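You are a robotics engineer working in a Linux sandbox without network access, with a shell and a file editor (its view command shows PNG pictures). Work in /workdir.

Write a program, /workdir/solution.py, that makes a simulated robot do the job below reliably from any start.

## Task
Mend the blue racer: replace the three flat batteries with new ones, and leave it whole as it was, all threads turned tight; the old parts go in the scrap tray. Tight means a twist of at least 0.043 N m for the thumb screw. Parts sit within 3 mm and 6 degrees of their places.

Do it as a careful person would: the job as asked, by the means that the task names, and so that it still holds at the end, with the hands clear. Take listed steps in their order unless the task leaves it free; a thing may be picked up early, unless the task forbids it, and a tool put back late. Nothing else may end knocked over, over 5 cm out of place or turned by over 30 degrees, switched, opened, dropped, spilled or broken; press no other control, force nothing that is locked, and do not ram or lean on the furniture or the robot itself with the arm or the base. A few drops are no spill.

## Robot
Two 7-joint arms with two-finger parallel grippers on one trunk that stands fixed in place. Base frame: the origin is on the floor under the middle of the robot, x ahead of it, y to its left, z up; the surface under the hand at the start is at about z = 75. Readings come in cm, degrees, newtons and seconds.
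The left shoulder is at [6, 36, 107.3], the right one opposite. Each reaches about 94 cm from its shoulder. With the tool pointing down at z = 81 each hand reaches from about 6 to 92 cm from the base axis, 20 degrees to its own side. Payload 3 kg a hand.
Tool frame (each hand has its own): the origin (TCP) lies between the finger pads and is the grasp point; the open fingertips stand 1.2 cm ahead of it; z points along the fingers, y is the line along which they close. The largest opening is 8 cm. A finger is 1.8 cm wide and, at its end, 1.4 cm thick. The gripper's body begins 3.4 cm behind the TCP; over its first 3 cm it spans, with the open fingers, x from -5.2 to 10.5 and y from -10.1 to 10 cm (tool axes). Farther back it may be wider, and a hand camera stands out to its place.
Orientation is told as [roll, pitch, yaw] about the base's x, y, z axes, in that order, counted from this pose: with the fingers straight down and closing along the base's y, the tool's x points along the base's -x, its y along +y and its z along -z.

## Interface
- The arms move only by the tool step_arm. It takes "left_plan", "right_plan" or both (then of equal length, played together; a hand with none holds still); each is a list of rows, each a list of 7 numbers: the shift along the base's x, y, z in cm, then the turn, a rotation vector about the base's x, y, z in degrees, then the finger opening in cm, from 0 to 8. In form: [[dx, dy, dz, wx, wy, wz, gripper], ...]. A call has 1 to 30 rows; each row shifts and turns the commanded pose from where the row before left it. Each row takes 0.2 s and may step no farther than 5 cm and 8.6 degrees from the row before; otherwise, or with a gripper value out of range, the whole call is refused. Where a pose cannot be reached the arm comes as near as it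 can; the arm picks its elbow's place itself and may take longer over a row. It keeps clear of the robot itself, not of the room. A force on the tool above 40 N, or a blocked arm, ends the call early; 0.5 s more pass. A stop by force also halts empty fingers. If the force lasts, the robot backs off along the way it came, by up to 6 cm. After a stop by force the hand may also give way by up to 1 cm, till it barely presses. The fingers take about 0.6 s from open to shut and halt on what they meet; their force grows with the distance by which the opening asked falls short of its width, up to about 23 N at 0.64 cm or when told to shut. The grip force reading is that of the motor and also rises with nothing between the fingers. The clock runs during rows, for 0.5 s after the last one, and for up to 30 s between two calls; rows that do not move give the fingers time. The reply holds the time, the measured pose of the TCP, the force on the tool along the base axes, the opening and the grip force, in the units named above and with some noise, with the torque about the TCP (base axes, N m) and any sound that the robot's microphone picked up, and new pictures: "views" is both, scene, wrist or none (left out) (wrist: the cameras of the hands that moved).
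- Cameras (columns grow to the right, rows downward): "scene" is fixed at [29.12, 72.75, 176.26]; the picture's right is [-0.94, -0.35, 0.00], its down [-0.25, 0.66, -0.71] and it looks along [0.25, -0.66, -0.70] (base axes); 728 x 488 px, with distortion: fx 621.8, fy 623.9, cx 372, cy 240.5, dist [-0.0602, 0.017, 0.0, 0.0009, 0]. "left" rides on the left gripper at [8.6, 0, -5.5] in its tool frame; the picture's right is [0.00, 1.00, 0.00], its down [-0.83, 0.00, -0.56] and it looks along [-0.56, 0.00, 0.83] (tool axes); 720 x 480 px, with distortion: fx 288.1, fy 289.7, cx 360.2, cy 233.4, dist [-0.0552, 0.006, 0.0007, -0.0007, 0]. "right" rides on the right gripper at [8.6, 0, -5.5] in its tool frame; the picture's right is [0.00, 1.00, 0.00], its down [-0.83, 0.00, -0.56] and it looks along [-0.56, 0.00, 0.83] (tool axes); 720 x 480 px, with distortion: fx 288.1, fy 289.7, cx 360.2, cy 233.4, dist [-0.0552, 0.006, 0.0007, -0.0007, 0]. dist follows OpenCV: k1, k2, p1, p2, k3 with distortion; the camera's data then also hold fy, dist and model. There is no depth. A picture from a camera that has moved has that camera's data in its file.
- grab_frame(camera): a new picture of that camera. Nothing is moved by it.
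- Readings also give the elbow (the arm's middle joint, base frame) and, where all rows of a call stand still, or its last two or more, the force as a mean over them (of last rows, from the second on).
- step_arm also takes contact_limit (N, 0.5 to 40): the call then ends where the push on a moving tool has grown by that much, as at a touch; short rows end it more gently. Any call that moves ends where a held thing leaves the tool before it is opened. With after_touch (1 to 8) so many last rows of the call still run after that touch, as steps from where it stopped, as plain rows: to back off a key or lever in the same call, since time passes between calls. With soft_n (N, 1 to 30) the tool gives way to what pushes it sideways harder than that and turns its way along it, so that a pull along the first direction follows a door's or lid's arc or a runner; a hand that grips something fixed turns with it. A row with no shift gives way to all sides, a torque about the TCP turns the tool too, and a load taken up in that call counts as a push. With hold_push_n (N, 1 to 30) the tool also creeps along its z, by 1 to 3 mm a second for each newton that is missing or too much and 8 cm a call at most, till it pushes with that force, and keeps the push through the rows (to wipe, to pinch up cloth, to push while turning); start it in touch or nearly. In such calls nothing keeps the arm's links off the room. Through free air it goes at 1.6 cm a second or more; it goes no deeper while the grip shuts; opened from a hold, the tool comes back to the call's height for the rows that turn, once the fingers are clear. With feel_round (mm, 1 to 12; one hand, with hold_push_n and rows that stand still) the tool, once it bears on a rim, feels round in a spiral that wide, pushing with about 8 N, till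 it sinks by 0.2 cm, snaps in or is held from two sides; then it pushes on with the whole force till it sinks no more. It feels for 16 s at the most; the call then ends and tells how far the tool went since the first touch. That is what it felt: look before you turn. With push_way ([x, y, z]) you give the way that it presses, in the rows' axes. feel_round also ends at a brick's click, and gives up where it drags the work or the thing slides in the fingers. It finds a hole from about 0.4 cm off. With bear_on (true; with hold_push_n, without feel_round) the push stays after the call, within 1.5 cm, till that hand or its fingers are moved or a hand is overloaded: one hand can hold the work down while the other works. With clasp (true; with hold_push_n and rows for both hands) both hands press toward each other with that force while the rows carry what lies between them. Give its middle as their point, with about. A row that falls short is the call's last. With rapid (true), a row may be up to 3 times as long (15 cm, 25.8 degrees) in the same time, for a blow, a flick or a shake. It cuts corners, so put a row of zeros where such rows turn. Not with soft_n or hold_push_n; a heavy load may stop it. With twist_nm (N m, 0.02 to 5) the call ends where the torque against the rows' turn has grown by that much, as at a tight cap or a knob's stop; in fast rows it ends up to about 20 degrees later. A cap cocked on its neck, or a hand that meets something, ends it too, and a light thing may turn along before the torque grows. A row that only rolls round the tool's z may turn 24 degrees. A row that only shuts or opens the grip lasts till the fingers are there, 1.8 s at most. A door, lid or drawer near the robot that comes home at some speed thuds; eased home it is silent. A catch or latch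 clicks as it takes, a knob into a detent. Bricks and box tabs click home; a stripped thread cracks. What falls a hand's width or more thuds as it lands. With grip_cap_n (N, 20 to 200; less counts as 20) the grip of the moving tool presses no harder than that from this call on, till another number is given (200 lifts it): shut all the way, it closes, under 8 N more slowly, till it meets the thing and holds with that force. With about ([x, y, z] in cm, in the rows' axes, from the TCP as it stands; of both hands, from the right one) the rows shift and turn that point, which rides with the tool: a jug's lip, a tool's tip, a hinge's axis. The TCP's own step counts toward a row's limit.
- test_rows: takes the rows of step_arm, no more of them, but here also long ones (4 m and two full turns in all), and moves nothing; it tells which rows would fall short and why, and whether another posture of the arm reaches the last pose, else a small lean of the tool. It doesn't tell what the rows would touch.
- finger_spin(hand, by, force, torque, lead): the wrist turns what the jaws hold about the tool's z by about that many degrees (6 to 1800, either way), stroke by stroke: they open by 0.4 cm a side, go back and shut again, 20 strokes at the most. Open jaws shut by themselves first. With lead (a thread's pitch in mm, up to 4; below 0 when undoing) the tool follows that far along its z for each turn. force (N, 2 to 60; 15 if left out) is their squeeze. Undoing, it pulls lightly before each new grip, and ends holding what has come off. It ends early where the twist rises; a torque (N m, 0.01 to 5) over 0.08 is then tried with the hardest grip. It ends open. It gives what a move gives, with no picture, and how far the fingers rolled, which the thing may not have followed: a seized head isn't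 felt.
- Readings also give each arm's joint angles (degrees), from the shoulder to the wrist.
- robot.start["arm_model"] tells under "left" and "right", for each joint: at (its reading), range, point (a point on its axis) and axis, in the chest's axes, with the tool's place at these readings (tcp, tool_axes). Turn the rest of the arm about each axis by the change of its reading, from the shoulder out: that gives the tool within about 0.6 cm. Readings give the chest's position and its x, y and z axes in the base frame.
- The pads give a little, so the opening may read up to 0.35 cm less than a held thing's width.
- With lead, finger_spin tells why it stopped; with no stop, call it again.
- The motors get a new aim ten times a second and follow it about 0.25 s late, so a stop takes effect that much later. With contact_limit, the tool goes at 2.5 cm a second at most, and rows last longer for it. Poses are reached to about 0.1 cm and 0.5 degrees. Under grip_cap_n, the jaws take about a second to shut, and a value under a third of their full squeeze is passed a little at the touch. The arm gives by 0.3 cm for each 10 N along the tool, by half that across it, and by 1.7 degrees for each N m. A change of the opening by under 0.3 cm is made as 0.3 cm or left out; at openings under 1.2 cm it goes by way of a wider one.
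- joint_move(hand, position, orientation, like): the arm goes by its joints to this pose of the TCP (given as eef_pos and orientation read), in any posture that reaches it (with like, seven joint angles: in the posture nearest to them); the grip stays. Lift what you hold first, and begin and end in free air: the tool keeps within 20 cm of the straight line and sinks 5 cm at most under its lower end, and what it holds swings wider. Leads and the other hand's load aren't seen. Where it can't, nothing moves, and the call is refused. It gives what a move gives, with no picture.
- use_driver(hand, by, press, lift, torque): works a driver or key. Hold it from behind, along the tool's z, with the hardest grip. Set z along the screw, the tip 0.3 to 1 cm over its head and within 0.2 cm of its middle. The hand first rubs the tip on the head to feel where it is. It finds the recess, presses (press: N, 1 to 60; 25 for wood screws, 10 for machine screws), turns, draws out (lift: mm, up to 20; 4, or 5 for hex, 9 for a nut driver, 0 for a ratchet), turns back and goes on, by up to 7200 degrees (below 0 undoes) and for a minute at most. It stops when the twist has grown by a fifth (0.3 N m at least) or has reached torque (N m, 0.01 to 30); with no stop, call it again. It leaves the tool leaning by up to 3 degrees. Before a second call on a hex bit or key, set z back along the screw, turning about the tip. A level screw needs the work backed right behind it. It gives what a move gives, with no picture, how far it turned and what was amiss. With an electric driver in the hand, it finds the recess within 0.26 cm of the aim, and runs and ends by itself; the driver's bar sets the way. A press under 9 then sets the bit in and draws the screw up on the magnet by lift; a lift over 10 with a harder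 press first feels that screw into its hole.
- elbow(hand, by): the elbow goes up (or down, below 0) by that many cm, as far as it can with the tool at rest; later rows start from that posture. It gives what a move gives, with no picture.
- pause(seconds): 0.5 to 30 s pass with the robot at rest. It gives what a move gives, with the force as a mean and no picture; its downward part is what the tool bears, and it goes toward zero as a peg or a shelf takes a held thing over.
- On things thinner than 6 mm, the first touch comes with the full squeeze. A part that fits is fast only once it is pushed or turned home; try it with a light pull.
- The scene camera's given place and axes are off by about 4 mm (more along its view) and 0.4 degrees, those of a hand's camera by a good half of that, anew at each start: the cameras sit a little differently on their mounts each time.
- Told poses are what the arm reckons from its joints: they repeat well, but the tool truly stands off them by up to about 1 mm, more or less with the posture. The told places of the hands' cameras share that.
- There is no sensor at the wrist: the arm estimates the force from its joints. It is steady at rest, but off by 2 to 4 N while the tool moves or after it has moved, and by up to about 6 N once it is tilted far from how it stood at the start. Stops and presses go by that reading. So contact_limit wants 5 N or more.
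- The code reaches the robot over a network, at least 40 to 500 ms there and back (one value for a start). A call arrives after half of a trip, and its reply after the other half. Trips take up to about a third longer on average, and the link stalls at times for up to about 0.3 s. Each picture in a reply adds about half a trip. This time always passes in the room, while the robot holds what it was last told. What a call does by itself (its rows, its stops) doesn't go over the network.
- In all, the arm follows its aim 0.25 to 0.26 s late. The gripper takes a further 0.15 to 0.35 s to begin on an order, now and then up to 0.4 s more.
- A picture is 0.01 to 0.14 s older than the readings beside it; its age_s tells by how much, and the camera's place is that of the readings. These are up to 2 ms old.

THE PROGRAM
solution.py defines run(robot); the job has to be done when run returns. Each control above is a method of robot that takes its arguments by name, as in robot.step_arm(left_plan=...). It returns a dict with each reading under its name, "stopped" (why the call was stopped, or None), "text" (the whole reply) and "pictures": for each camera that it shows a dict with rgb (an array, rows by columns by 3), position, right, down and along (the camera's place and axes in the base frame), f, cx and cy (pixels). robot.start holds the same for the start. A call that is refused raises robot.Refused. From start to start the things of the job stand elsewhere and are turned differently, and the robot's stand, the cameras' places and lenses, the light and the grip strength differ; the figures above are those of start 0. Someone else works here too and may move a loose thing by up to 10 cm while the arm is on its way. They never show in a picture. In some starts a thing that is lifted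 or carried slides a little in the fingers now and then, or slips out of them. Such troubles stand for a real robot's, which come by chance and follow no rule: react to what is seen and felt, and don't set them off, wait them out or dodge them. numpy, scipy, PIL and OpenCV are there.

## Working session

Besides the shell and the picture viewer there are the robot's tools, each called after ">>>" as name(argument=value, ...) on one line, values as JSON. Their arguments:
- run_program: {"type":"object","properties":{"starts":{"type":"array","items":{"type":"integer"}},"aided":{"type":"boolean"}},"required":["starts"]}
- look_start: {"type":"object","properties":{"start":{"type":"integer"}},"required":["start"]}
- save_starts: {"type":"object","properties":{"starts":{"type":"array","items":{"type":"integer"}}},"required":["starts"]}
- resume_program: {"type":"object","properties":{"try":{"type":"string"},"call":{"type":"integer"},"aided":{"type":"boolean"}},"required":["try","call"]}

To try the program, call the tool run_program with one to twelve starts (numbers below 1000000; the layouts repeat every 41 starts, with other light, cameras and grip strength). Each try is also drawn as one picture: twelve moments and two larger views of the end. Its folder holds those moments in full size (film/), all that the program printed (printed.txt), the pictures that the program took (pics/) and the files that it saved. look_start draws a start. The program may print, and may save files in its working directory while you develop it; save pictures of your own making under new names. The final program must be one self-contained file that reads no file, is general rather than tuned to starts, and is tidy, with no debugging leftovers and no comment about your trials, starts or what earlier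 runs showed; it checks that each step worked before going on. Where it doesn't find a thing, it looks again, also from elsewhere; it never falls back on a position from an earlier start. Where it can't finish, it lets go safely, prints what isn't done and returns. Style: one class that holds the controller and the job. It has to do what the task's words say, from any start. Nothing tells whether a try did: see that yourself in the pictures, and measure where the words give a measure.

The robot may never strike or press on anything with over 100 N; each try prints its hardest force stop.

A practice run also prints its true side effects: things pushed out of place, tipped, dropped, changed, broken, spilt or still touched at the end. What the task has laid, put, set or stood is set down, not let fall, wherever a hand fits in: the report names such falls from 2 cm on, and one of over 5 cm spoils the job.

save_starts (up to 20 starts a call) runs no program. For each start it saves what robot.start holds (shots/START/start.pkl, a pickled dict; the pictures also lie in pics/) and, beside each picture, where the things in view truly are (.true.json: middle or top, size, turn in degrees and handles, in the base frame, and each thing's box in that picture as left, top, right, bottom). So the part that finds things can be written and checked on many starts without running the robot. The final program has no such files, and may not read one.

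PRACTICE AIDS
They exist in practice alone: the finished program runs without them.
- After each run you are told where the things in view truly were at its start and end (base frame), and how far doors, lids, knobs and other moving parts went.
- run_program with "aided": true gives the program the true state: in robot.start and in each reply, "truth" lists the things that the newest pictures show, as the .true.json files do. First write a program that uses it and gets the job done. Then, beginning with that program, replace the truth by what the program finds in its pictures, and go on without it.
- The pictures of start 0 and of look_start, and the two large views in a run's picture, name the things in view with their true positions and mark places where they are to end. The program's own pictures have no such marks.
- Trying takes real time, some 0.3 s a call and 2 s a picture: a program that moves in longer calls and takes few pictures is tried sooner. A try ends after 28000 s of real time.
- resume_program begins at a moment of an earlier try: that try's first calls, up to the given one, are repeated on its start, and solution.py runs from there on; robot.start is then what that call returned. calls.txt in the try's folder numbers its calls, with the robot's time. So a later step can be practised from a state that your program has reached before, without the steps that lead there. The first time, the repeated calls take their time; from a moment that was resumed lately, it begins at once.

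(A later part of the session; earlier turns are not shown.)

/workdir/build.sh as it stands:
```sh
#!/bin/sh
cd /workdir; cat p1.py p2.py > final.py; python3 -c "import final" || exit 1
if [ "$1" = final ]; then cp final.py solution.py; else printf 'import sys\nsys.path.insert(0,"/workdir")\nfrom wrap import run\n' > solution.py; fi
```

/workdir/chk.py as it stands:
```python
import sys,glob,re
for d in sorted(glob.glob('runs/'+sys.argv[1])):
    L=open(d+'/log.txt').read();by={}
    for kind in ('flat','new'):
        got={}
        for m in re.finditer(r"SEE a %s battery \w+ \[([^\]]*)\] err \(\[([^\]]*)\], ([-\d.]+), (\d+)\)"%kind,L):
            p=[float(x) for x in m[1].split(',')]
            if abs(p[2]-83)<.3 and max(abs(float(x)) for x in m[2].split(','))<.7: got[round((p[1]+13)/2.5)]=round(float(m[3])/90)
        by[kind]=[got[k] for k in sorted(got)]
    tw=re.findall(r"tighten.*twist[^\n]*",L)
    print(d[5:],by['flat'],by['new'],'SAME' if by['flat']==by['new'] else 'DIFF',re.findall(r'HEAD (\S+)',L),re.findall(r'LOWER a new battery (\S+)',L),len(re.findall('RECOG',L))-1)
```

View /workdir/v/a.png

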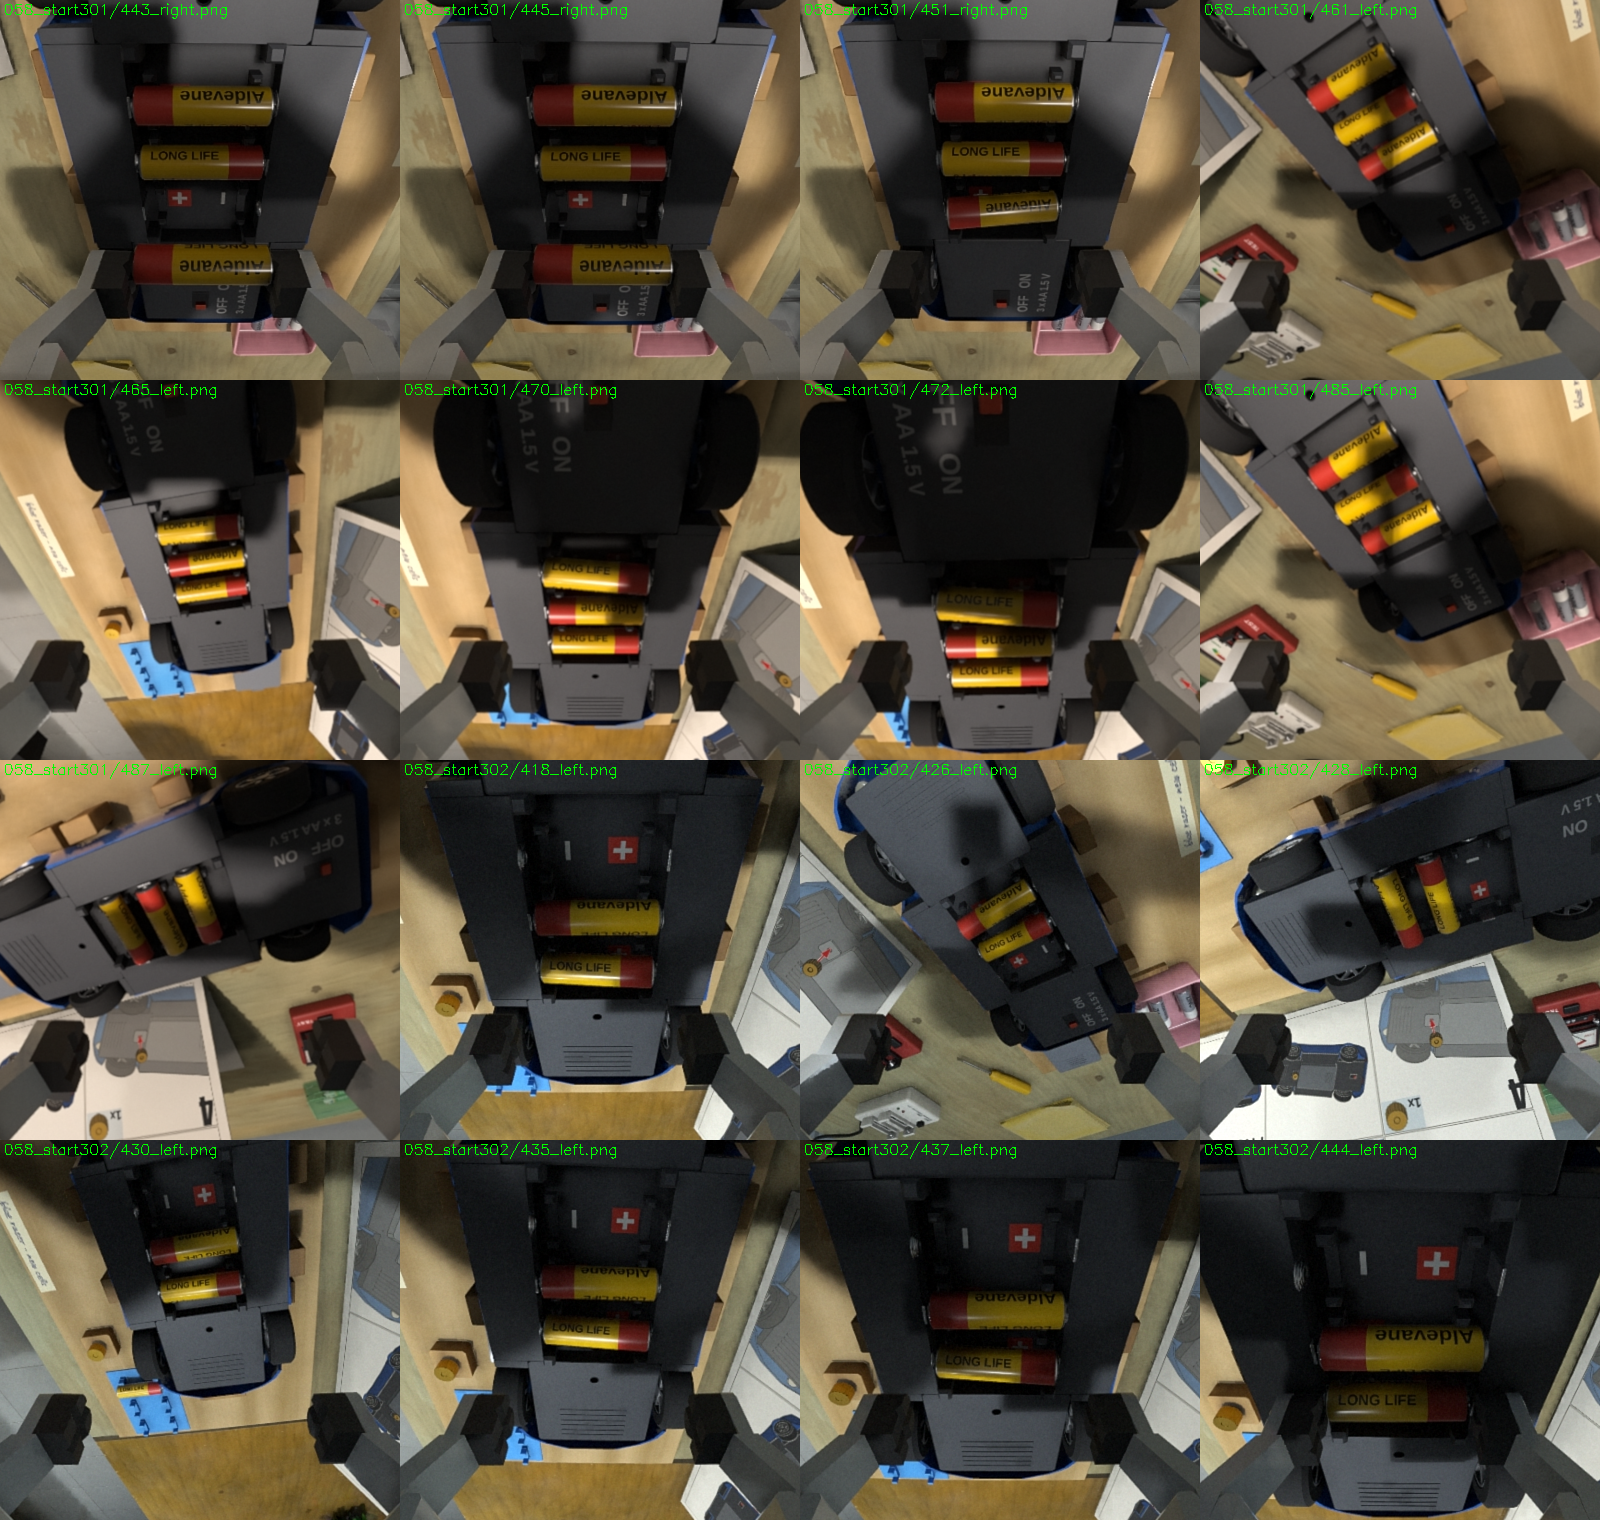

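```bash
cd /workdir && ./build.sh && cat wrap.py && cat ctx.sh fs.sh
```

```text
"""dev wrapper: logs every call, every fit and (aided) the true errors"""
import sys,pickle,time,traceback,json,os,numpy as np,cv2
import final as F
CFG=json.load(open('/workdir/cfg.json')) if os.path.exists('/workdir/cfg.json') else {}
def r2(x): return np.round(np.asarray(x,float),2).tolist()
def stack(n=4):
    out=[];f=sys._getframe(2)
    while f:
        if f.f_code.co_filename.endswith('final.py') and f.f_code.co_name not in('move','lift','persist','run','<lambda>','<genexpr>','<listcomp>','<dictcomp>','go'): out.append(f.f_code.co_name)
        f=f.f_back
    return '<'.join(out[:n])
class Proxy:
    def __init__(s,r): s.r=r;s.start=r.start;s.Refused=r.Refused;s.f=open('log.txt','w');s.truth=r.start.get('truth') or [];s.hook=None;s.t=0
    def log(s,*a): print(*a,file=s.f,flush=True)
    def __getattr__(s,name):
        def call(**kw):
            if s.hook: kw=s.hook(name,kw) or kw
            r=getattr(s.r,name)(**kw)
            if r.get('truth') and r.get('pictures'): s.truth=r['truth']
            if name=='grab_frame': s.log(f'c{s.r._n-1} PIC',kw['camera']);return r
            h=kw.get('hand') or ('left' if 'left_plan' in kw else 'right');s.t=r['time']
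            ex=[t[:170] for t in r['text'].split('\n') if not t.startswith(('time','left_','right_','chest','left joints','right joints','stopped in'))]
            s.log(f"c{s.r._n-1} {r['time']}",h[0],stack(3),r[h+'_eef_pos'],r[h+'_orientation'],'Fz',r[h+'_wrist_force'][2],'Mz',r[h+'_moment'][2],'w',r[h+'_width'],'j',[int(r[h+'_joint angles'][k]) for k in (0,2,6)],(r['stopped'] or '')[:60],ex or '')
            return r
        return call
NAMES={'the thumb screw':'thumb screw','the cover':'cell cover','a flat battery':'flat battery','a new battery':'fresh battery','the scrap tray':'scrap tray'}
def true_err(P,thing,frame):
    c=[t for t in P.truth if t['name']==NAMES[thing.name]]
    if not c: return None
    off={'the thumb screw':(0,0,-.575),'the cover':(-.95,0,0),'a new battery':(.1,0,0)}.get(thing.name,(0,0,0))
    p=F.place(frame,off);t=min(c,key=lambda t:np.linalg.norm(t['centre']-p));return r2(p-t['centre']),t['yaw'],t['tilt']
def run(robot):
    P=Proxy(robot);fit0=F.fit;views=[];fits=[];cases=[]
    def fit(vs,parts,frame,slack,span=0,axes=None):
        r=fit0(vs,parts,frame,slack,span,axes);st=stack(2)
        if not st.startswith(('sightings','supports','rate')):
            P.log('     fit',st,[v.n for v in vs],'m',round(r.match,2),'d',r2((F.stance_of(r.frame)-F.stance_of(frame)+180)%360-180))
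            fits.append((st,[v.n for v in vs],parts,frame,r.frame,r.match,slack,span,axes))
        return r
    F.fit=fit;m0=F.mounted
    def mounted(v,m):
        m0(v,m)
        if not hasattr(v,'n'): v.n=len(views);v.call=P.r._n-1;v.truth=P.truth;views.append(None)
        else: views[v.n].at=v.at;views[v.n].axes=v.axes
        return v
    def dump():
        pickle.dump((views,fits),open('fits.pkl','wb'));pickle.dump(cases,open('cases.pkl','wb'))
    F.mounted=mounted
    class Job(F.BatteryChange):
        def look(s,hand=None,picture=None):
            v=super().look(hand,picture);v.hand=hand or s.hand;v.tool=s.tool(v.hand);v.width=s.reading[v.hand+'_width'];v.car=None if s.car is None else s.car.copy();v.st=stack(3)
            views[v.n]=F.SimpleNamespace(**{**{k:x for k,x in vars(v).items() if k!='log'},'shades':{},'clear':np.packbits(v.clear)});return v
        def see(s,thing,vs,*a,**k):
            ok=super().see(thing,vs,*a,**k);P.log('   SEE',thing.name,ok,r2(F.stance_of(thing.frame)),'err',true_err(P,thing,thing.frame));return ok
        def recognise(s,thing,vs,middle,half,*a):
            tr=list({tuple(t['centre']):t for v in vs for t in v.truth if t['name']==NAMES[thing.name]}.values())
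            tr=[t for t in tr if not any(o.seen and o is not thing and o.name==thing.name and np.linalg.norm(o.frame[:3,3]-t['centre'])<1.1 for o in s.things)]
            case=dict(views=[v.n for v in vs],first=[v.n for v in s.first_views],car=s.car.copy(),things=[(o.name,o.frame.copy(),o.seen,o.seat) for o in s.things],k=[o is thing for o in s.things].index(True),middle=middle,half=half,truth=tr);cases.append(case)
            ok=super().recognise(thing,vs,middle,half,*a);P.truth=tr or P.truth;e=ok.score and true_err(P,thing,ok.frame)
            P.log('   RECOGNISE',thing.name,half,f'{ok.score:.2f}',ok.score and np.round(F.stance_of(F.within(s.car,ok.frame))).astype(int).tolist(),'err',e and e[0],*(['TRUE',[np.round(F.within(s.car,F.pose(t['centre']))[:3,3]).astype(int).tolist() for t in tr]] if not e or np.linalg.norm(e[0])>.5 else []))
            dump();return ok
        def see_grasp(s,v):
            super().see_grasp(v);P.log('   GRASP',s.held.name,r2(F.stance_of(s.held.grasp)),'err',true_err(P,s.held,s.tool()@s.held.grasp))
        def see_car(s,*a,**k):
            ok=super().see_car(*a,**k);P.log('   CAR',ok,r2(F.stance_of(s.car)));return ok
        def calibrate(s):
            r=super().calibrate();P.log('   CAL',s.hand,r2(s.mount[s.hand]),r2(F.stance_of(s.car)));return r
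        def reach_for(s,thing,plan,*a):
            P.log('   PLAN',thing.name,plan.hand,r2(plan.aim),'cost',round(plan.cost,1),tuple(plan.grip)[1:2]+tuple(plan.grip)[4:7]);return super().reach_for(thing,plan,*a)
        def drag(s,thing,plan):
            P.log('   PLAN DRAG',thing.name,plan.hand,r2(plan.aim),plan.opening,r2(plan.shift),'cost',round(plan.cost,1));return super().drag(thing,plan)
        def lower(s,*a,**k):
            e=super().lower(*a,**k);P.log('   LOWER',s.held.name,round(e,2));return e
        def feel_head(s):
            e=super().feel_head();P.log('   HEAD',round(e,2));return e
        def persist(s,step,*a):
            s.step_no=getattr(s,'step_no',0)+1;P.log('STEP',s.step_no,getattr(step,'__name__',''))
            try: return super().persist(step,*a)
            except LookupError as e:
                if not CFG.get('go_on') or s.step_no in(1,2,3,4,12,13): raise
                F.print('GAVE UP',e);s.clear_hand()
    F.print=lambda *a:(print(f'c{P.r._n-1}',' '.join(map(str,a))[:60]) if not (CFG.get('faults') or CFG.get('scenario')) or 'GAVE' in str(a) or 'mended' in str(a) or 'Stopped' in str(a) else 0,P.log('PRINT',f'c{P.r._n-1}',' '.join(map(str,a))[:70]))
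    job=Job(P)
    if CFG.get('short'):
        def search(thing,s0=job.search):
            p0=F.product
            F.product=lambda *a:[] if isinstance(a[0],tuple) and a[0]==(-44,-22,0,22,44) else p0(*a)
            try: return s0(thing)
            finally: F.product=p0
        job.search=search
    if CFG.get('faults'):
        import faults;faults.install(P,job,CFG,stack)
    try:
        if CFG.get('scenario'): import scen;getattr(scen,CFG['scenario'])(F,P,job,CFG)
        else: job.run()
    except Exception: P.log(traceback.format_exc());print(traceback.format_exc()[-700:])
    finally:
        import resource;dump();print('t',P.t,'MB',resource.getrusage(0).ru_maxrss//1024)
#!/bin/sh
# ctx.sh RUN regex before after
f=runs/$1/log.txt; n=$(grep -nE "$2" $f | head -1 | cut -d: -f1); sed -n "$((n-$3)),$((n+$4))p" $f | grep -vE "fit (likeness|screw_lie)| PIC " | sed 's/ Mz [-0-9.]*//; s/stopped in row/ROW/; s/(\(left\|right\) hand)//; s/the force on the tool changed/F/; s/  */ /g; s/, /,/g' | cut -c1-${5:-150}
#!/bin/sh
for d in runs/$1; do echo "== $d"; grep -E "FAULT|RECOGNISE|PRINT|PLAN|Error|LOWER" $d/log.txt | grep -vE "cost [0-4]\.[0-9] \(0.[345]+, [0-9]+, 0[.0-9]*, 0\)|left the fingers|scrap tray 35|LOWER.* -?0\.[01]" | sed 's/ battery//; s/  */ /g; s/RECOGNISE/REC/; s/PRINT //; s/, /,/g; s/ the thumb screw / /; s/ the / /g; s/ a / /g;s/\(\.[0-9]\)[0-9]\([],]\)/\1\2/g' | cut -c1-110 | uniq | head -${2:-45}; done
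```

>>> resume_program(try="058_start301", call=1, aided=true)

```text
start 301: the program ran to its end; ended at 1 s after 0 calls; force stops 0; side effects: none; picture: runs/059_start301/film.png
truly, at the start (base frame, cm): fresh battery middle [54.3, -9.7, 77.7], turned -90.0 degrees; fresh battery middle [54.3, -13.5, 77.7], turned -90.0 degrees; fresh battery middle [54.3, -17.3, 77.7], turned -90.0 degrees; cell cover middle [63.3, 6.1, 83.6], turned -90.0 degrees; thumb screw middle [63.3, 1.1, 83.5], turned -90.0 degrees; rally scrap top [55.5, 27.7, 76.8], turned -90.0 degrees; blue racer middle [63.3, 6.8, 80.5], turned -90.0 degrees; scrap tray middle [55.5, 27.7, 77.9], turned -90.0 degrees; blue racer leaflet middle [84.3, -15.7, 88.3], turned -90.0 degrees; battery job board middle [60.5, 7.0, 78.6], turned -90.0 degrees; screwdriver middle [79.2, 31.3, 75.8], turned -70.0 degrees; test button middle [85.0, 17.0, 77.0], slid to -0.0 (shut 0.0, open 0.3); battery tester middle [89.0, 17.0, 76.5], turned -90.0 degrees
truly, at the end (base frame, cm): fresh battery middle [54.3, -9.7, 77.7], turned -90.0 degrees; fresh battery middle [54.3, -13.5, 77.7], turned -90.0 degrees; fresh battery middle [54.3, -17.3, 77.7], turned -90.0 degrees; cell cover middle [63.3, 6.1, 83.6], turned -90.0 degrees; thumb screw middle [63.3, 1.1, 83.5], turned -90.0 degrees; rally scrap top [55.5, 27.7, 76.8], turned -90.0 degrees; blue racer middle [63.3, 6.8, 80.5], turned -90.0 degrees; scrap tray middle [55.5, 27.7, 77.9], turned -90.0 degrees; blue racer leaflet middle [84.3, -15.7, 88.3], turned -90.0 degrees; battery job board middle [60.5, 7.0, 78.6], turned -90.0 degrees; screwdriver middle [79.2, 31.3, 75.8], turned -70.0 degrees; test button middle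 [85.0, 17.0, 77.0], slid to -0.0 (shut 0.0, open 0.3); battery tester middle [89.0, 17.0, 76.5], turned -90.0 degrees
truly, parts that move: test button slides from 0 (shut) to 3 (open) mm: -0 at the start, -0 to -0 on the way, -0 at the end
c0 Stopped: 'left'. Not done: find the racer, undo the thumb sc
t 0 MB 92
```

>>> run_program(starts=[301,302,102,103,104,105,106,107,108,109,110,111], aided=true)

```text
start 301: the program ran to its end; ended at 955 s after 506 calls; force stops 0; side effects: none; picture: runs/060_start301/film.png
truly, at the start (base frame, cm): fresh battery middle [54.3, -9.7, 77.7], turned -90.0 degrees; fresh battery middle [54.3, -13.5, 77.7], turned -90.0 degrees; fresh battery middle [54.3, -17.3, 77.7], turned -90.0 degrees; cell cover middle [63.3, 6.1, 83.6], turned -90.0 degrees; thumb screw middle [63.3, 1.1, 83.5], turned -90.0 degrees; rally scrap top [55.5, 27.7, 76.8], turned -90.0 degrees; blue racer middle [63.3, 6.8, 80.5], turned -90.0 degrees; scrap tray middle [55.5, 27.7, 77.9], turned -90.0 degrees; blue racer leaflet middle [84.3, -15.7, 88.3], turned -90.0 degrees; battery job board middle [60.5, 7.0, 78.6], turned -90.0 degrees; screwdriver middle [79.2, 31.3, 75.8], turned -70.0 degrees; test button middle [85.0, 17.0, 77.0], slid to -0.0 (shut 0.0, open 0.3); battery tester middle [89.0, 17.0, 76.5], turned -90.0 degrees
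truly, at the end (base frame, cm): cell cover middle [63.4, 6.1, 83.6], turned -90.0 degrees; thumb screw middle [63.4, 1.1, 83.5], turned -17.0 degrees; flat battery middle [57.2, 27.9, 77.5], turned 0.0 degrees; flat battery middle [54.6, 27.8, 77.5], turned 1.0 degrees; flat battery middle [53.1, 27.9, 77.5], turned 0.0 degrees; rally scrap top [55.6, 27.8, 76.8], turned -90.0 degrees; scrap tray middle [55.6, 27.8, 77.9], turned -90.0 degrees
truly, parts that move: test button slides from 0 (shut) to 3 (open) mm: -0 at the start, -0 to -0 on the way, -0 at the end; tester spring slides from 0 (shut) to 3 (open) mm: -0 at the start, -0 to -0 on the way, -0 at the end; tester needle turns from 0 (shut) to 85 (open) degrees: 0 at the start, 0 to 0 on the way, 0 at the end; charger switch slides from 0 (shut) to 14 (open) mm: 0 at the start, 0 to 0 on the way, 0 at the end; green box lid turns from 0 (shut) to 115 (open) degrees: -0 at the start, -0 to -0 on the way, -0 at the end
c504 The racer is mended.
t 955.2 MB 243

start 302: the program ran to its end; ended at 1411 s after 762 calls; force stops 0; side effects: none; picture: runs/060_start302/film.png
truly, at the start (base frame, cm): fresh battery middle [69.3, -4.7, 77.7], turned -90.0 degrees; fresh battery middle [69.3, -8.5, 77.7], turned -90.0 degrees; fresh battery middle [69.3, -12.3, 77.7], turned -90.0 degrees; cell cover middle [78.3, 11.1, 83.6], turned -90.0 degrees; thumb screw middle [78.3, 6.1, 83.5], turned -90.0 degrees; rally scrap top [70.5, 32.7, 76.8], turned -90.0 degrees; scrap tray middle [70.5, 32.7, 77.9], turned -90.0 degrees; blue racer middle [78.3, 11.8, 80.5], turned -90.0 degrees; battery job board middle [75.5, 12.0, 78.6], turned -90.0 degrees
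truly, at the end (base frame, cm): cell cover middle [78.3, 11.1, 83.6], turned -90.0 degrees; thumb screw middle [78.3, 6.2, 83.5], turned -42.0 degrees; flat battery middle [68.1, 32.8, 77.5], turned 0.0 degrees; flat battery middle [71.6, 32.8, 77.5], turned -180.0 degrees; flat battery middle [69.5, 32.8, 77.5], turned 1.0 degrees; rally scrap top [70.5, 32.8, 76.8], turned -90.0 degrees; scrap tray middle [70.5, 32.8, 77.9], turned -90.0 degrees
truly, parts that move: test button slides from 0 (shut) to 3 (open) mm: -0 at the start, -0 to -0 on the way, -0 at the end; tester spring slides from 0 (shut) to 3 (open) mm: -0 at the start, -0 to -0 on the way, -0 at the end; tester needle turns from 0 (shut) to 85 (open) degrees: 0 at the start, 0 to 0 on the way, 0 at the end; charger switch slides from 0 (shut) to 14 (open) mm: 0 at the start, 0 to 0 on the way, 0 at the end; green box lid turns from 0 (shut) to 115 (open) degrees: -0 at the start, -0 to -0 on the way, -0 at the end
c90 the fingers have missed the screw
c582 the thumb screw does not go into its place
c601 there is no room to lay the thumb screw down
c760 The racer is mended.
t 1410.4 MB 306

start 102: the program ran to its end; ended at 1053 s after 516 calls; force stops 0; side effects: none; picture: runs/060_start102/film.png
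truly, at the start (base frame, cm): fresh battery middle [64.3, -9.7, 77.7], turned -90.0 degrees; fresh battery middle [64.3, -13.5, 77.7], turned -90.0 degrees; fresh battery middle [64.3, -17.3, 77.7], turned -90.0 degrees; cell cover middle [73.3, 6.1, 83.6], turned -90.0 degrees; thumb screw middle [73.3, 1.1, 83.5], turned -90.0 degrees; rally scrap top [65.5, 27.7, 76.8], turned -90.0 degrees; scrap tray middle [65.5, 27.7, 77.9], turned -90.0 degrees; blue racer middle [73.3, 6.8, 80.5], turned -90.0 degrees; battery job board middle [70.5, 7.0, 78.6], turned -90.0 degrees
truly, at the end (base frame, cm): cell cover middle [73.3, 6.1, 83.6], turned -91.0 degrees; thumb screw middle [73.3, 1.1, 83.5], turned -40.0 degrees; flat battery middle [67.3, 27.7, 77.5], turned 180.0 degrees; flat battery middle [64.2, 27.6, 77.5], turned 1.0 degrees; rally scrap top [65.6, 27.7, 76.8], turned -90.0 degrees; scrap tray middle [65.6, 27.7, 77.9], turned -90.0 degrees
truly, parts that move: test button slides from 0 (shut) to 3 (open) mm: -0 at the start, -0 to -0 on the way, -0 at the end; tester spring slides from 0 (shut) to 3 (open) mm: -0 at the start, -0 to -0 on the way, -0 at the end; tester needle turns from 0 (shut) to 85 (open) degrees: 0 at the start, 0 to 0 on the way, 0 at the end; green box lid turns from 0 (shut) to 115 (open) degrees: -0 at the start, -0 to -0 on the way, -0 at the end; charger switch slides from 0 (shut) to 14 (open) mm: 0 at the start, 0 to 0 on the way, 0 at the end
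c514 The racer is mended.
t 1053.0 MB 242

start 103: the program ran to its end; ended at 1040 s after 505 calls; force stops 0; side effects: none; picture: runs/060_start103/film.png
truly, at the start (base frame, cm): fresh battery middle [69.3, -19.7, 77.7], turned -90.0 degrees; fresh battery middle [69.3, -23.5, 77.7], turned -90.0 degrees; fresh battery middle [69.3, -27.3, 77.7], turned -90.0 degrees; cell cover middle [78.3, -3.9, 83.6], turned -90.0 degrees; thumb screw middle [78.3, -8.9, 83.5], turned -90.0 degrees; rally scrap top [70.5, 17.7, 76.8], turned -90.0 degrees; scrap tray middle [70.5, 17.7, 77.9], turned -90.0 degrees; blue racer middle [78.3, -3.2, 80.5], turned -90.0 degrees; battery job board middle [75.5, -3.0, 78.6], turned -90.0 degrees; screwdriver middle [94.2, 21.3, 75.8], turned -70.0 degrees
truly, at the end (base frame, cm): fresh battery middle [78.3, -0.6, 83.0], turned -91.0 degrees; cell cover middle [78.3, -4.0, 83.6], turned -91.0 degrees; thumb screw middle [78.3, -9.0, 83.5], turned -21.0 degrees; flat battery middle [71.5, 17.6, 77.5], turned -180.0 degrees; flat battery middle [69.7, 17.5, 77.5], turned 0.0 degrees; flat battery middle [67.5, 17.6, 77.5], turned 1.0 degrees; rally scrap top [70.5, 17.6, 76.8], turned -90.0 degrees
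truly, parts that move: test button slides from 0 (shut) to 3 (open) mm: -0 at the start, -0 to -0 on the way, -0 at the end; tester spring slides from 0 (shut) to 3 (open) mm: -0 at the start, -0 to -0 on the way, -0 at the end; tester needle turns from 0 (shut) to 85 (open) degrees: 0 at the start, 0 to 0 on the way, 0 at the end; green box lid turns from 0 (shut) to 115 (open) degrees: -0 at the start, -0 to -0 on the way, -0 at the end; charger switch slides from 0 (shut) to 14 (open) mm: 0 at the start, 0 to 0 on the way, 0 at the end
c503 The racer is mended.
t 1040.0 MB 247

start 104: the program ran to its end; ended at 902 s after 486 calls; force stops 0; side effects: none; picture: runs/060_start104/film.png
truly, at the start (base frame, cm): fresh battery middle [69.3, -19.7, 77.7], turned -90.0 degrees; fresh battery middle [69.3, -23.5, 77.7], turned -90.0 degrees; fresh battery middle [69.3, -27.3, 77.7], turned -90.0 degrees; cell cover middle [78.3, -3.9, 83.6], turned -90.0 degrees; thumb screw middle [78.3, -8.9, 83.5], turned -90.0 degrees; rally scrap top [70.5, 17.7, 76.8], turned -90.0 degrees; scrap tray middle [70.5, 17.7, 77.9], turned -90.0 degrees; blue racer middle [78.3, -3.2, 80.5], turned -90.0 degrees
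truly, at the end (base frame, cm): fresh battery middle [78.2, -0.6, 83.0], turned -90.0 degrees; fresh battery middle [78.3, -5.6, 83.0], turned -90.0 degrees; cell cover middle [78.2, -3.9, 83.6], turned -90.0 degrees; thumb screw middle [78.2, -8.9, 83.5], turned -12.0 degrees; flat battery middle [68.8, 18.1, 77.5], turned -4.0 degrees; flat battery middle [71.1, 17.7, 77.5], turned -180.0 degrees; flat battery middle [67.2, 17.5, 77.5], turned 0.0 degrees; rally scrap top [70.5, 17.7, 76.8], turned -90.0 degrees
truly, parts that move: test button slides from 0 (shut) to 3 (open) mm: -0 at the start, -0 to -0 on the way, -0 at the end; tester spring slides from 0 (shut) to 3 (open) mm: -0 at the start, -0 to -0 on the way, -0 at the end; tester needle turns from 0 (shut) to 85 (open) degrees: 0 at the start, 0 to 0 on the way, 0 at the end; charger switch slides from 0 (shut) to 14 (open) mm: 0 at the start, 0 to 0 on the way, 0 at the end; green box lid turns from 0 (shut) to 115 (open) degrees: -0 at the start, -0 to -0 on the way, -0 at the end
c484 The racer is mended.
t 902.0 MB 246

start 105: the program ran to its end; ended at 1063 s after 502 calls; force stops 0; side effects: none; picture: runs/060_start105/film.png
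truly, at the start (base frame, cm): fresh battery middle [54.3, -4.7, 77.7], turned -90.0 degrees; fresh battery middle [54.3, -8.5, 77.7], turned -90.0 degrees; fresh battery middle [54.3, -12.3, 77.7], turned -90.0 degrees; cell cover middle [63.3, 11.1, 83.6], turned -90.0 degrees; thumb screw middle [63.3, 6.1, 83.5], turned -90.0 degrees; rally scrap top [55.5, 32.7, 76.8], turned -90.0 degrees; scrap tray middle [55.5, 32.7, 77.9], turned -90.0 degrees; blue racer middle [63.3, 11.8, 80.5], turned -90.0 degrees; blue racer leaflet middle [85.8, -5.6, 88.3], turned -89.0 degrees; battery job board middle [60.5, 12.0, 78.6], turned -90.0 degrees
truly, at the end (base frame, cm): cell cover middle [63.4, 11.1, 83.6], turned -90.0 degrees; thumb screw middle [63.4, 6.2, 83.5], turned -39.0 degrees; flat battery middle [56.9, 32.8, 77.5], turned 0.0 degrees; flat battery middle [52.9, 32.7, 77.5], turned -180.0 degrees; flat battery middle [54.4, 32.7, 77.5], turned 1.0 degrees; rally scrap top [55.5, 32.7, 76.8], turned -90.0 degrees; scrap tray middle [55.5, 32.7, 77.9], turned -90.0 degrees
truly, parts that move: test button slides from 0 (shut) to 3 (open) mm: -0 at the start, -0 to -0 on the way, -0 at the end; tester spring slides from 0 (shut) to 3 (open) mm: -0 at the start, -0 to -0 on the way, -0 at the end; tester needle turns from 0 (shut) to 85 (open) degrees: 0 at the start, 0 to 0 on the way, 0 at the end; charger switch slides from 0 (shut) to 14 (open) mm: 0 at the start, 0 to 0 on the way, 0 at the end; green box lid turns from 0 (shut) to 115 (open) degrees: -0 at the start, -0 to -0 on the way, -0 at the end
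c500 The racer is mended.
t 1062.5 MB 243

start 106: the program ran to its end; ended at 918 s after 505 calls; force stops 0; side effects: none; picture: runs/060_start106/film.png
truly, at the start (base frame, cm): fresh battery middle [59.3, -14.7, 77.7], turned -90.0 degrees; fresh battery middle [59.3, -18.5, 77.7], turned -90.0 degrees; fresh battery middle [59.3, -22.3, 77.7], turned -90.0 degrees; cell cover middle [68.3, 1.1, 83.6], turned -90.0 degrees; thumb screw middle [68.3, -3.9, 83.5], turned -90.0 degrees; rally scrap top [60.5, 22.7, 76.8], turned -90.0 degrees; scrap tray middle [60.5, 22.7, 77.9], turned -90.0 degrees; blue racer middle [68.3, 1.8, 80.5], turned -90.0 degrees; blue racer leaflet middle [90.0, -14.9, 88.3], turned -92.0 degrees; battery job board middle [65.5, 2.0, 78.6], turned -90.0 degrees; screwdriver middle [84.2, 26.3, 75.8], turned -70.0 degrees; test button middle [90.0, 12.0, 77.0], slid to -0.0 (shut 0.0, open 0.3)
truly, at the end (base frame, cm): cell cover middle [68.3, 1.0, 83.6], turned -90.0 degrees; thumb screw middle [68.3, -4.0, 83.5], turned -42.0 degrees; flat battery middle [61.1, 22.7, 77.5], turned -180.0 degrees; flat battery middle [59.7, 22.8, 77.5], turned 179.0 degrees; flat battery middle [58.0, 22.8, 77.5], turned 0.0 degrees; rally scrap top [60.5, 22.7, 76.8], turned -90.0 degrees; scrap tray middle [60.5, 22.7, 77.9], turned -90.0 degrees
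truly, parts that move: test button slides from 0 (shut) to 3 (open) mm: -0 at the start, -0 to -0 on the way, -0 at the end; tester spring slides from 0 (shut) to 3 (open) mm: -0 at the start, -0 to -0 on the way, -0 at the end; tester needle turns from 0 (shut) to 85 (open) degrees: 0 at the start, 0 to 0 on the way, 0 at the end; green box lid turns from 0 (shut) to 115 (open) degrees: -0 at the start, -0 to -0 on the way, -0 at the end; charger switch slides from 0 (shut) to 14 (open) mm: 0 at the start, 0 to 0 on the way, 0 at the end
c503 The racer is mended.
t 917.7 MB 245

start 107: the program ran to its end; ended at 1184 s after 504 calls; force stops 0; side effects: none; picture: runs/060_start107/film.png
truly, at the start (base frame, cm): fresh battery middle [59.3, -19.7, 77.7], turned -90.0 degrees; fresh battery middle [59.3, -23.5, 77.7], turned -90.0 degrees; fresh battery middle [59.3, -27.3, 77.7], turned -90.0 degrees; cell cover middle [68.3, -3.9, 83.6], turned -90.0 degrees; thumb screw middle [68.3, -8.9, 83.5], turned -90.0 degrees; rally scrap top [60.5, 17.7, 76.8], turned -90.0 degrees; scrap tray middle [60.5, 17.7, 77.9], turned -90.0 degrees; blue racer middle [68.3, -3.2, 80.5], turned -90.0 degrees; battery job board middle [65.5, -3.0, 78.6], turned -90.0 degrees; screwdriver middle [84.2, 21.3, 75.8], turned -70.0 degrees; blue racer leaflet middle [90.7, -23.3, 88.3], turned -89.0 degrees; test button middle [90.0, 7.0, 77.0], slid to -0.0 (shut 0.0, open 0.3)
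truly, at the end (base frame, cm): cell cover middle [68.4, -3.9, 83.6], turned -90.0 degrees; thumb screw middle [68.4, -8.9, 83.5], turned -50.0 degrees; flat battery middle [59.9, 17.9, 77.5], turned 0.0 degrees; flat battery middle [62.3, 17.8, 77.5], turned -178.0 degrees; flat battery middle [58.1, 17.8, 77.5], turned -1.0 degrees; rally scrap top [60.5, 17.8, 76.8], turned -90.0 degrees; scrap tray middle [60.5, 17.8, 77.9], turned -90.0 degrees
truly, parts that move: test button slides from 0 (shut) to 3 (open) mm: -0 at the start, -0 to -0 on the way, -0 at the end; tester spring slides from 0 (shut) to 3 (open) mm: -0 at the start, -0 to -0 on the way, -0 at the end; tester needle turns from 0 (shut) to 85 (open) degrees: 0 at the start, 0 to 0 on the way, 0 at the end; charger switch slides from 0 (shut) to 14 (open) mm: 0 at the start, 0 to 0 on the way, 0 at the end; green box lid turns from 0 (shut) to 115 (open) degrees: -0 at the start, -0 to -0 on the way, -0 at the end
c502 The racer is mended.
t 1184.3 MB 246

start 108: the program ran to its end; ended at 1118 s after 515 calls; force stops 0; side effects: none; picture: runs/060_start108/film.png
truly, at the start (base frame, cm): fresh battery middle [69.3, -9.7, 77.7], turned -90.0 degrees; fresh battery middle [69.3, -13.5, 77.7], turned -90.0 degrees; fresh battery middle [69.3, -17.3, 77.7], turned -90.0 degrees; cell cover middle [78.3, 6.1, 83.6], turned -90.0 degrees; thumb screw middle [78.3, 1.1, 83.5], turned -90.0 degrees; rally scrap top [70.5, 27.7, 76.8], turned -90.0 degrees; scrap tray middle [70.5, 27.7, 77.9], turned -90.0 degrees; blue racer middle [78.3, 6.8, 80.5], turned -90.0 degrees; battery job board middle [75.5, 7.0, 78.6], turned -90.0 degrees
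truly, at the end (base frame, cm): cell cover middle [78.3, 6.1, 83.6], turned -90.0 degrees; thumb screw middle [78.3, 1.1, 83.5], turned -1.0 degrees; flat battery middle [71.1, 27.9, 77.5], turned -180.0 degrees; flat battery middle [69.4, 27.8, 77.5], turned 0.0 degrees; scrap tray middle [70.5, 27.8, 77.9], turned -90.0 degrees
truly, parts that move: test button slides from 0 (shut) to 3 (open) mm: -0 at the start, -0 to -0 on the way, -0 at the end; tester spring slides from 0 (shut) to 3 (open) mm: -0 at the start, -0 to -0 on the way, -0 at the end; tester needle turns from 0 (shut) to 85 (open) degrees: 0 at the start, 0 to 0 on the way, 0 at the end; charger switch slides from 0 (shut) to 14 (open) mm: 0 at the start, 0 to 0 on the way, 0 at the end; green box lid turns from 0 (shut) to 115 (open) degrees: -0 at the start, -0 to -0 on the way, -0 at the end
c407 the cover is not where it was
c513 The racer is mended.
t 1117.7 MB 284

start 109: the program ran to its end; ended at 1060 s after 499 calls; force stops 0; side effects: none; picture: runs/060_start109/film.png
truly, at the start (base frame, cm): fresh battery middle [64.3, -24.7, 77.7], turned -90.0 degrees; fresh battery middle [64.3, -28.5, 77.7], turned -90.0 degrees; fresh battery middle [64.3, -32.3, 77.7], turned -90.0 degrees; cell cover middle [73.3, -8.9, 83.6], turned -90.0 degrees; thumb screw middle [73.3, -13.9, 83.5], turned -90.0 degrees; rally scrap top [65.5, 12.7, 76.8], turned -90.0 degrees; scrap tray middle [65.5, 12.7, 77.9], turned -90.0 degrees; blue racer middle [73.3, -8.2, 80.5], turned -90.0 degrees; battery job board middle [70.5, -8.0, 78.6], turned -90.0 degrees; screwdriver middle [89.2, 16.3, 75.8], turned -70.0 degrees
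truly, at the end (base frame, cm): cell cover middle [73.3, -9.0, 83.6], turned -90.0 degrees; thumb screw middle [73.3, -13.9, 83.5], turned -25.0 degrees; flat battery middle [66.5, 12.7, 77.5], turned 1.0 degrees; flat battery middle [63.2, 12.7, 77.5], turned 1.0 degrees; flat battery middle [64.8, 12.7, 77.5], turned -179.0 degrees; rally scrap top [65.6, 12.7, 76.8], turned -90.0 degrees
truly, parts that move: test button slides from 0 (shut) to 3 (open) mm: -0 at the start, -0 to -0 on the way, -0 at the end; tester spring slides from 0 (shut) to 3 (open) mm: -0 at the start, -0 to -0 on the way, -0 at the end; tester needle turns from 0 (shut) to 85 (open) degrees: 0 at the start, 0 to 0 on the way, 0 at the end; charger switch slides from 0 (shut) to 14 (open) mm: 0 at the start, 0 to 0 on the way, 0 at the end; green box lid turns from 0 (shut) to 115 (open) degrees: -0 at the start, -0 to -0 on the way, -0 at the end
c497 The racer is mended.
t 1060.1 MB 247

start 110: the program ran to its end; ended at 1094 s after 499 calls; force stops 0; side effects: none; picture: runs/060_start110/film.png
truly, at the start (base frame, cm): fresh battery middle [64.3, -14.7, 77.7], turned -90.0 degrees; fresh battery middle [64.3, -18.5, 77.7], turned -90.0 degrees; fresh battery middle [64.3, -22.3, 77.7], turned -90.0 degrees; cell cover middle [73.3, 1.1, 83.6], turned -90.0 degrees; thumb screw middle [73.3, -3.9, 83.5], turned -90.0 degrees; rally scrap top [65.5, 22.7, 76.8], turned -90.0 degrees; scrap tray middle [65.5, 22.7, 77.9], turned -90.0 degrees; blue racer middle [73.3, 1.8, 80.5], turned -90.0 degrees; battery job board middle [70.5, 2.0, 78.6], turned -90.0 degrees; screwdriver middle [89.2, 26.3, 75.8], turned -70.0 degrees
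truly, at the end (base frame, cm): fresh battery middle [73.3, 4.4, 83.0], turned -90.0 degrees; fresh battery middle [73.4, -0.6, 83.0], turned -90.0 degrees; cell cover middle [73.3, 1.0, 83.6], turned -90.0 degrees; thumb screw middle [73.3, -4.0, 83.5], turned -12.0 degrees; flat battery middle [67.1, 22.6, 77.5], turned -1.0 degrees; flat battery middle [62.9, 22.7, 77.5], turned -180.0 degrees; flat battery middle [64.5, 22.6, 77.5], turned 0.0 degrees; rally scrap top [65.5, 22.7, 76.8], turned -90.0 degrees; scrap tray middle [65.5, 22.7, 77.9], turned -90.0 degrees
truly, parts that move: test button slides from 0 (shut) to 3 (open) mm: -0 at the start, -0 to -0 on the way, -0 at the end; tester spring slides from 0 (shut) to 3 (open) mm: -0 at the start, -0 to -0 on the way, -0 at the end; tester needle turns from 0 (shut) to 85 (open) degrees: 0 at the start, 0 to 0 on the way, 0 at the end; green box lid turns from 0 (shut) to 115 (open) degrees: -0 at the start, -0 to -0 on the way, -0 at the end; charger switch slides from 0 (shut) to 14 (open) mm: 0 at the start, 0 to 0 on the way, 0 at the end
c497 The racer is mended.
t 1093.8 MB 246

start 111: the program ran to its end; ended at 1075 s after 518 calls; force stops 0; side effects: none; picture: runs/060_start111/film.png
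truly, at the start (base frame, cm): fresh battery middle [64.3, -9.7, 77.7], turned -90.0 degrees; fresh battery middle [64.3, -13.5, 77.7], turned -90.0 degrees; fresh battery middle [64.3, -17.3, 77.7], turned -90.0 degrees; cell cover middle [73.3, 6.1, 83.6], turned -90.0 degrees; thumb screw middle [73.3, 1.1, 83.5], turned -90.0 degrees; rally scrap top [65.5, 27.7, 76.8], turned -90.0 degrees; scrap tray middle [65.5, 27.7, 77.9], turned -90.0 degrees; blue racer middle [73.3, 6.8, 80.5], turned -90.0 degrees; battery job board middle [70.5, 7.0, 78.6], turned -90.0 degrees
truly, at the end (base frame, cm): cell cover middle [73.3, 6.0, 83.6], turned -90.0 degrees; thumb screw middle [73.3, 1.0, 83.5], turned -46.0 degrees; flat battery middle [66.2, 27.7, 77.5], turned -2.0 degrees; flat battery middle [63.1, 27.7, 77.5], turned 180.0 degrees; flat battery middle [64.5, 27.8, 77.5], turned 1.0 degrees; rally scrap top [65.6, 27.7, 76.8], turned -90.0 degrees; scrap tray middle [65.6, 27.7, 77.9], turned -90.0 degrees
truly, parts that move: test button slides from 0 (shut) to 3 (open) mm: -0 at the start, -0 to -0 on the way, -0 at the end; tester spring slides from 0 (shut) to 3 (open) mm: -0 at the start, -0 to -0 on the way, -0 at the end; tester needle turns from 0 (shut) to 85 (open) degrees: 0 at the start, 0 to 0 on the way, 0 at the end; charger switch slides from 0 (shut) to 14 (open) mm: 0 at the start, 0 to 0 on the way, 0 at the end; green box lid turns from 0 (shut) to 115 (open) degrees: -0 at the start, -0 to -0 on the way, -0 at the end
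c516 The racer is mended.
t 1075.1 MB 242
```

```bash
cd /workdir && python3 chk.py '060*' | cut -c1-120; ./ctx.sh 060_start302 "PRINT c90" 34 14 170
```

```text
060_start102 [-1, 1, -1] [-1, 1, -1] SAME ['1.36', '1.81', '1.47', '1.4'] ['-0.22', '-0.07', '-0.05'] 0
060_start103 [-1, 1, -1] [-1, 1, -1] SAME ['1.34', '1.78', '1.41', '1.36'] ['-0.15', '-0.11', '-0.08'] 0
060_start104 [-1, 1, -1] [-1, 1, -1] SAME ['1.35', '1.78', '1.42', '1.35'] ['-0.12', '-0.15', '-0.07'] 0
060_start105 [-1, 1, -1] [-1, 1, -1] SAME ['1.36', '1.78', '1.45', '1.35'] ['-0.19', '-0.1', '-0.16'] 0
060_start106 [-1, 1, -1] [-1, 1, -1] SAME ['1.33', '1.76', '1.41', '1.35'] ['-0.11', '-0.08', '-0.15'] 0
060_start107 [-1, 1, -1] [-1, 1, -1] SAME ['1.39', '1.8', '1.47', '1.39'] ['-0.15', '-0.05', '-0.05'] 0
060_start108 [-1, 1, -1] [-1, 1, -1] SAME ['1.35', '1.77', '1.43', '1.35'] ['-0.14', '-0.07', '-0.06'] 1
060_start109 [-1, 1, -1] [-1, 1, -1] SAME ['1.34', '1.75', '1.41', '1.35'] ['-0.19', '-0.08', '-0.1'] 0
060_start110 [-1, 1, -1] [-1, 1, -1] SAME ['1.36', '1.78', '1.44', '1.38'] ['-0.07', '-0.05', '0.02'] 0
060_start111 [-1, 1, -1] [-1, 1, -1] SAME ['1.36', '1.77', '1.46', '1.36'] ['-0.17', '-0.24', '-0.09'] 0
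060_start301 [-1, 1, -1] [-1, 1, -1] SAME ['1.37', '1.79', '1.46', '1.36'] ['0.02', '0.01', '-0.03'] 0
060_start302 [-1, 1, -1] [-1, 1, -1] SAME ['1.41', '1.4', '1.83', '1.41', '1.4'] ['0.1', '-0.06', '-0.14'] 3
c64 128.1 r descend<calibrate<survey [67.0,1.5,79.83] [0.0,0.1,0.0] Fz 0.6 w 0.0 j [24,9,37] 
c65 131.2 r touch<calibrate<survey [66.95,1.48,78.82] [0.0,0.1,0.0] Fz 3.4 w 0.0 j [24,9,37] ROW 12 : the force on the tool change 
c66 132.4 r calibrate<survey [66.96,1.47,82.84] [0.0,0.0,0.0] Fz 0.0 w 0.0 j [23,9,36] 
 fit calibrate<survey [16,17,18,19,20] m 0.87 d [-0.09,0.11,0.0,0.53,-0.0]
 CAL right [0.15,0.16,-0.16,0.1,-0.24,-0.1] [78.21,12.05,83.12,90.13,-0.0]
c67 134.4 r survey [66.96,1.48,82.84] [0.0,0.1,0.0] Fz -0.2 w 7.97 j [23,9,36] 
c68 135.6 r travel<look_round<survey [66.92,1.53,88.66] [0.0,0.0,0.0] Fz 2.2 w 7.97 j [23,10,36] 
c69 137.3 r travel<look_round<survey [69.13,-3.97,97.09] [-0.1,-0.1,19.7] Fz 0.8 w 7.97 j [16,13,12] 
c71 141.1 r travel<look_round<survey [69.18,-3.88,97.12] [-0.2,-0.1,120.3] Fz 0.4 w 7.97 j [3,29,-82] 
c73 142.2 r park<survey [69.19,-3.88,97.12] [-0.2,-0.1,120.2] Fz 0.5 w 7.97 j [3,29,-82] 
c74 146.4 r park<survey [47.86,-46.87,107.93] [0.2,-0.1,-0.3] Fz 1.0 w 7.97 j [-27,11,-18] 
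 RECOGNISE the scrap tray 35 0.74 [21,8,-5,0,0] err [0.09,-0.08,0.16]
STEP 2 unscrew
c76 148.8 r park<use<unscrew [47.83,-46.84,107.93] [0.2,-0.1,-0.2] Fz 0.4 w 7.97 j [-27,11,-18] 
c77 149.9 r park<use<unscrew [47.83,-46.84,107.93] [0.2,-0.1,-0.2] Fz 0.3 w 7.97 j [-27,11,-18] 
c78 156.5 l travel<centre_on_head<unscrew [78.27,6.03,88.64] [-0.3,-0.2,-157.7] Fz -0.8 w 2.91 j [10,22,-127] 
c79 158.0 l descend<centre_on_head<unscrew [78.31,6.08,87.45] [-0.2,-0.2,-157.6] Fz -0.8 w 2.91 j [10,22,-127] 
 fit centre_on_head<unscrew [28] m 0.96 d [-0.03,-0.15,-0.0,-0.0,-0.0]
c81 164.0 l descend<centre_on_head<unscrew [78.37,6.02,87.3] [-0.2,-0.2,22.5] Fz 0.1 w 2.91 j [25,-4,43] 
 fit centre_on_head<unscrew [29] m 0.97 d [0.15,0.01,0.0,-0.0,0.0]
c83 167.7 l feel_head<unscrew [78.36,5.92,87.28] [-0.3,-0.2,-67.5] Fz -0.4 w 2.91 j [17,9,-41] 
c84 169.8 l feel_head<unscrew [78.36,5.95,86.76] [-0.3,-0.2,-67.5] Fz -0.7 w 0.03 j [17,9,-41] 
c85 173.3 l touch<feel_head<unscrew [78.41,5.97,85.78] [-0.3,-0.2,-67.5] Fz 0.0 w 0.03 j [17,9,-41] ROW 14 : F 
c86 174.3 l feel_head<unscrew [78.37,5.99,86.97] [-0.3,-0.2,-67.5] Fz 0.0 w 0.03 j [17,9,-41] 
 HEAD 1.41
c87 176.0 l surround_head<unscrew [78.38,5.9,86.26] [-0.3,-0.2,-67.5] Fz -0.1 w 2.64 j [17,9,-41] 
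c88 177.2 l descend<surround_head<unscrew [78.36,5.98,85.61] [-0.3,-0.2,-67.5] Fz -0.9 w 2.64 j [17,9,-41] 
c89 179.4 l strokes<unscrew [78.4,5.97,85.57] [-0.1,-0.5,148.2] Fz 0.5 w 2.64 j [7,29,-178] 
c90 181.0 l strokes<unscrew [78.35,5.96,85.68] [-0.1,-0.4,166.3] Fz 1.5 w 0.0 j [8,27,-161] ROW 2 : the held thing left the tool; 
PRINT c90 the fingers have missed the screw
c91 182.5 l clear_hand [78.34,5.97,85.68] [-0.1,-0.4,166.2] Fz -0.4 w 0.81 j [8,27,-161] 
c92 184.1 l clear_hand [78.3,5.92,89.18] [-0.1,-0.3,166.3] Fz 0.4 w 0.81 j [8,27,-161] 
c93 186.6 l travel<centre_on_head<unscrew [78.37,6.02,88.61] [0.1,-0.5,-157.5] Fz -0.1 w 3.01 j [10,22,-127] 
c94 188.0 l descend<centre_on_head<unscrew [78.42,5.97,87.43] [0.1,0.1,-157.6] Fz -0.2 w 3.01 j [10,22,-127] 
 fit centre_on_head<unscrew [30] m 0.99 d [0.01,-0.02,-0.0,0.0,-0.0]
c96 194.1 l descend<centre_on_head<unscrew [78.33,5.91,87.4] [0.1,0.4,22.5] Fz 0.3 w 3.01 j [25,-4,43] 
 fit centre_on_head<unscrew [31] m 1.0 d [0.14,0.09,0.0,0.0,0.0]
c98 197.5 l feel_head<unscrew [78.49,6.01,87.22] [0.0,0.4,-67.6] Fz -1.1 w 3.01 j [17,9,-41] 
c99 199.8 l feel_head<unscrew [78.43,6.04,86.77] [0.0,0.1,-67.6] Fz -0.5 w 0.0 j [17,9,-41] 
c100 202.9 l touch<feel_head<unscrew [78.48,6.01,85.77] [0.0,0.1,-67.6] Fz 0.9 w 0.0 j [17,9,-41] ROW 12 : F 
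c101 203.9 l feel_head<unscrew [78.46,6.01,86.94] [0.0,0.1,-67.6] Fz -0.8 w 0.0 j [17,9,-41] 
 HEAD 1.4
```

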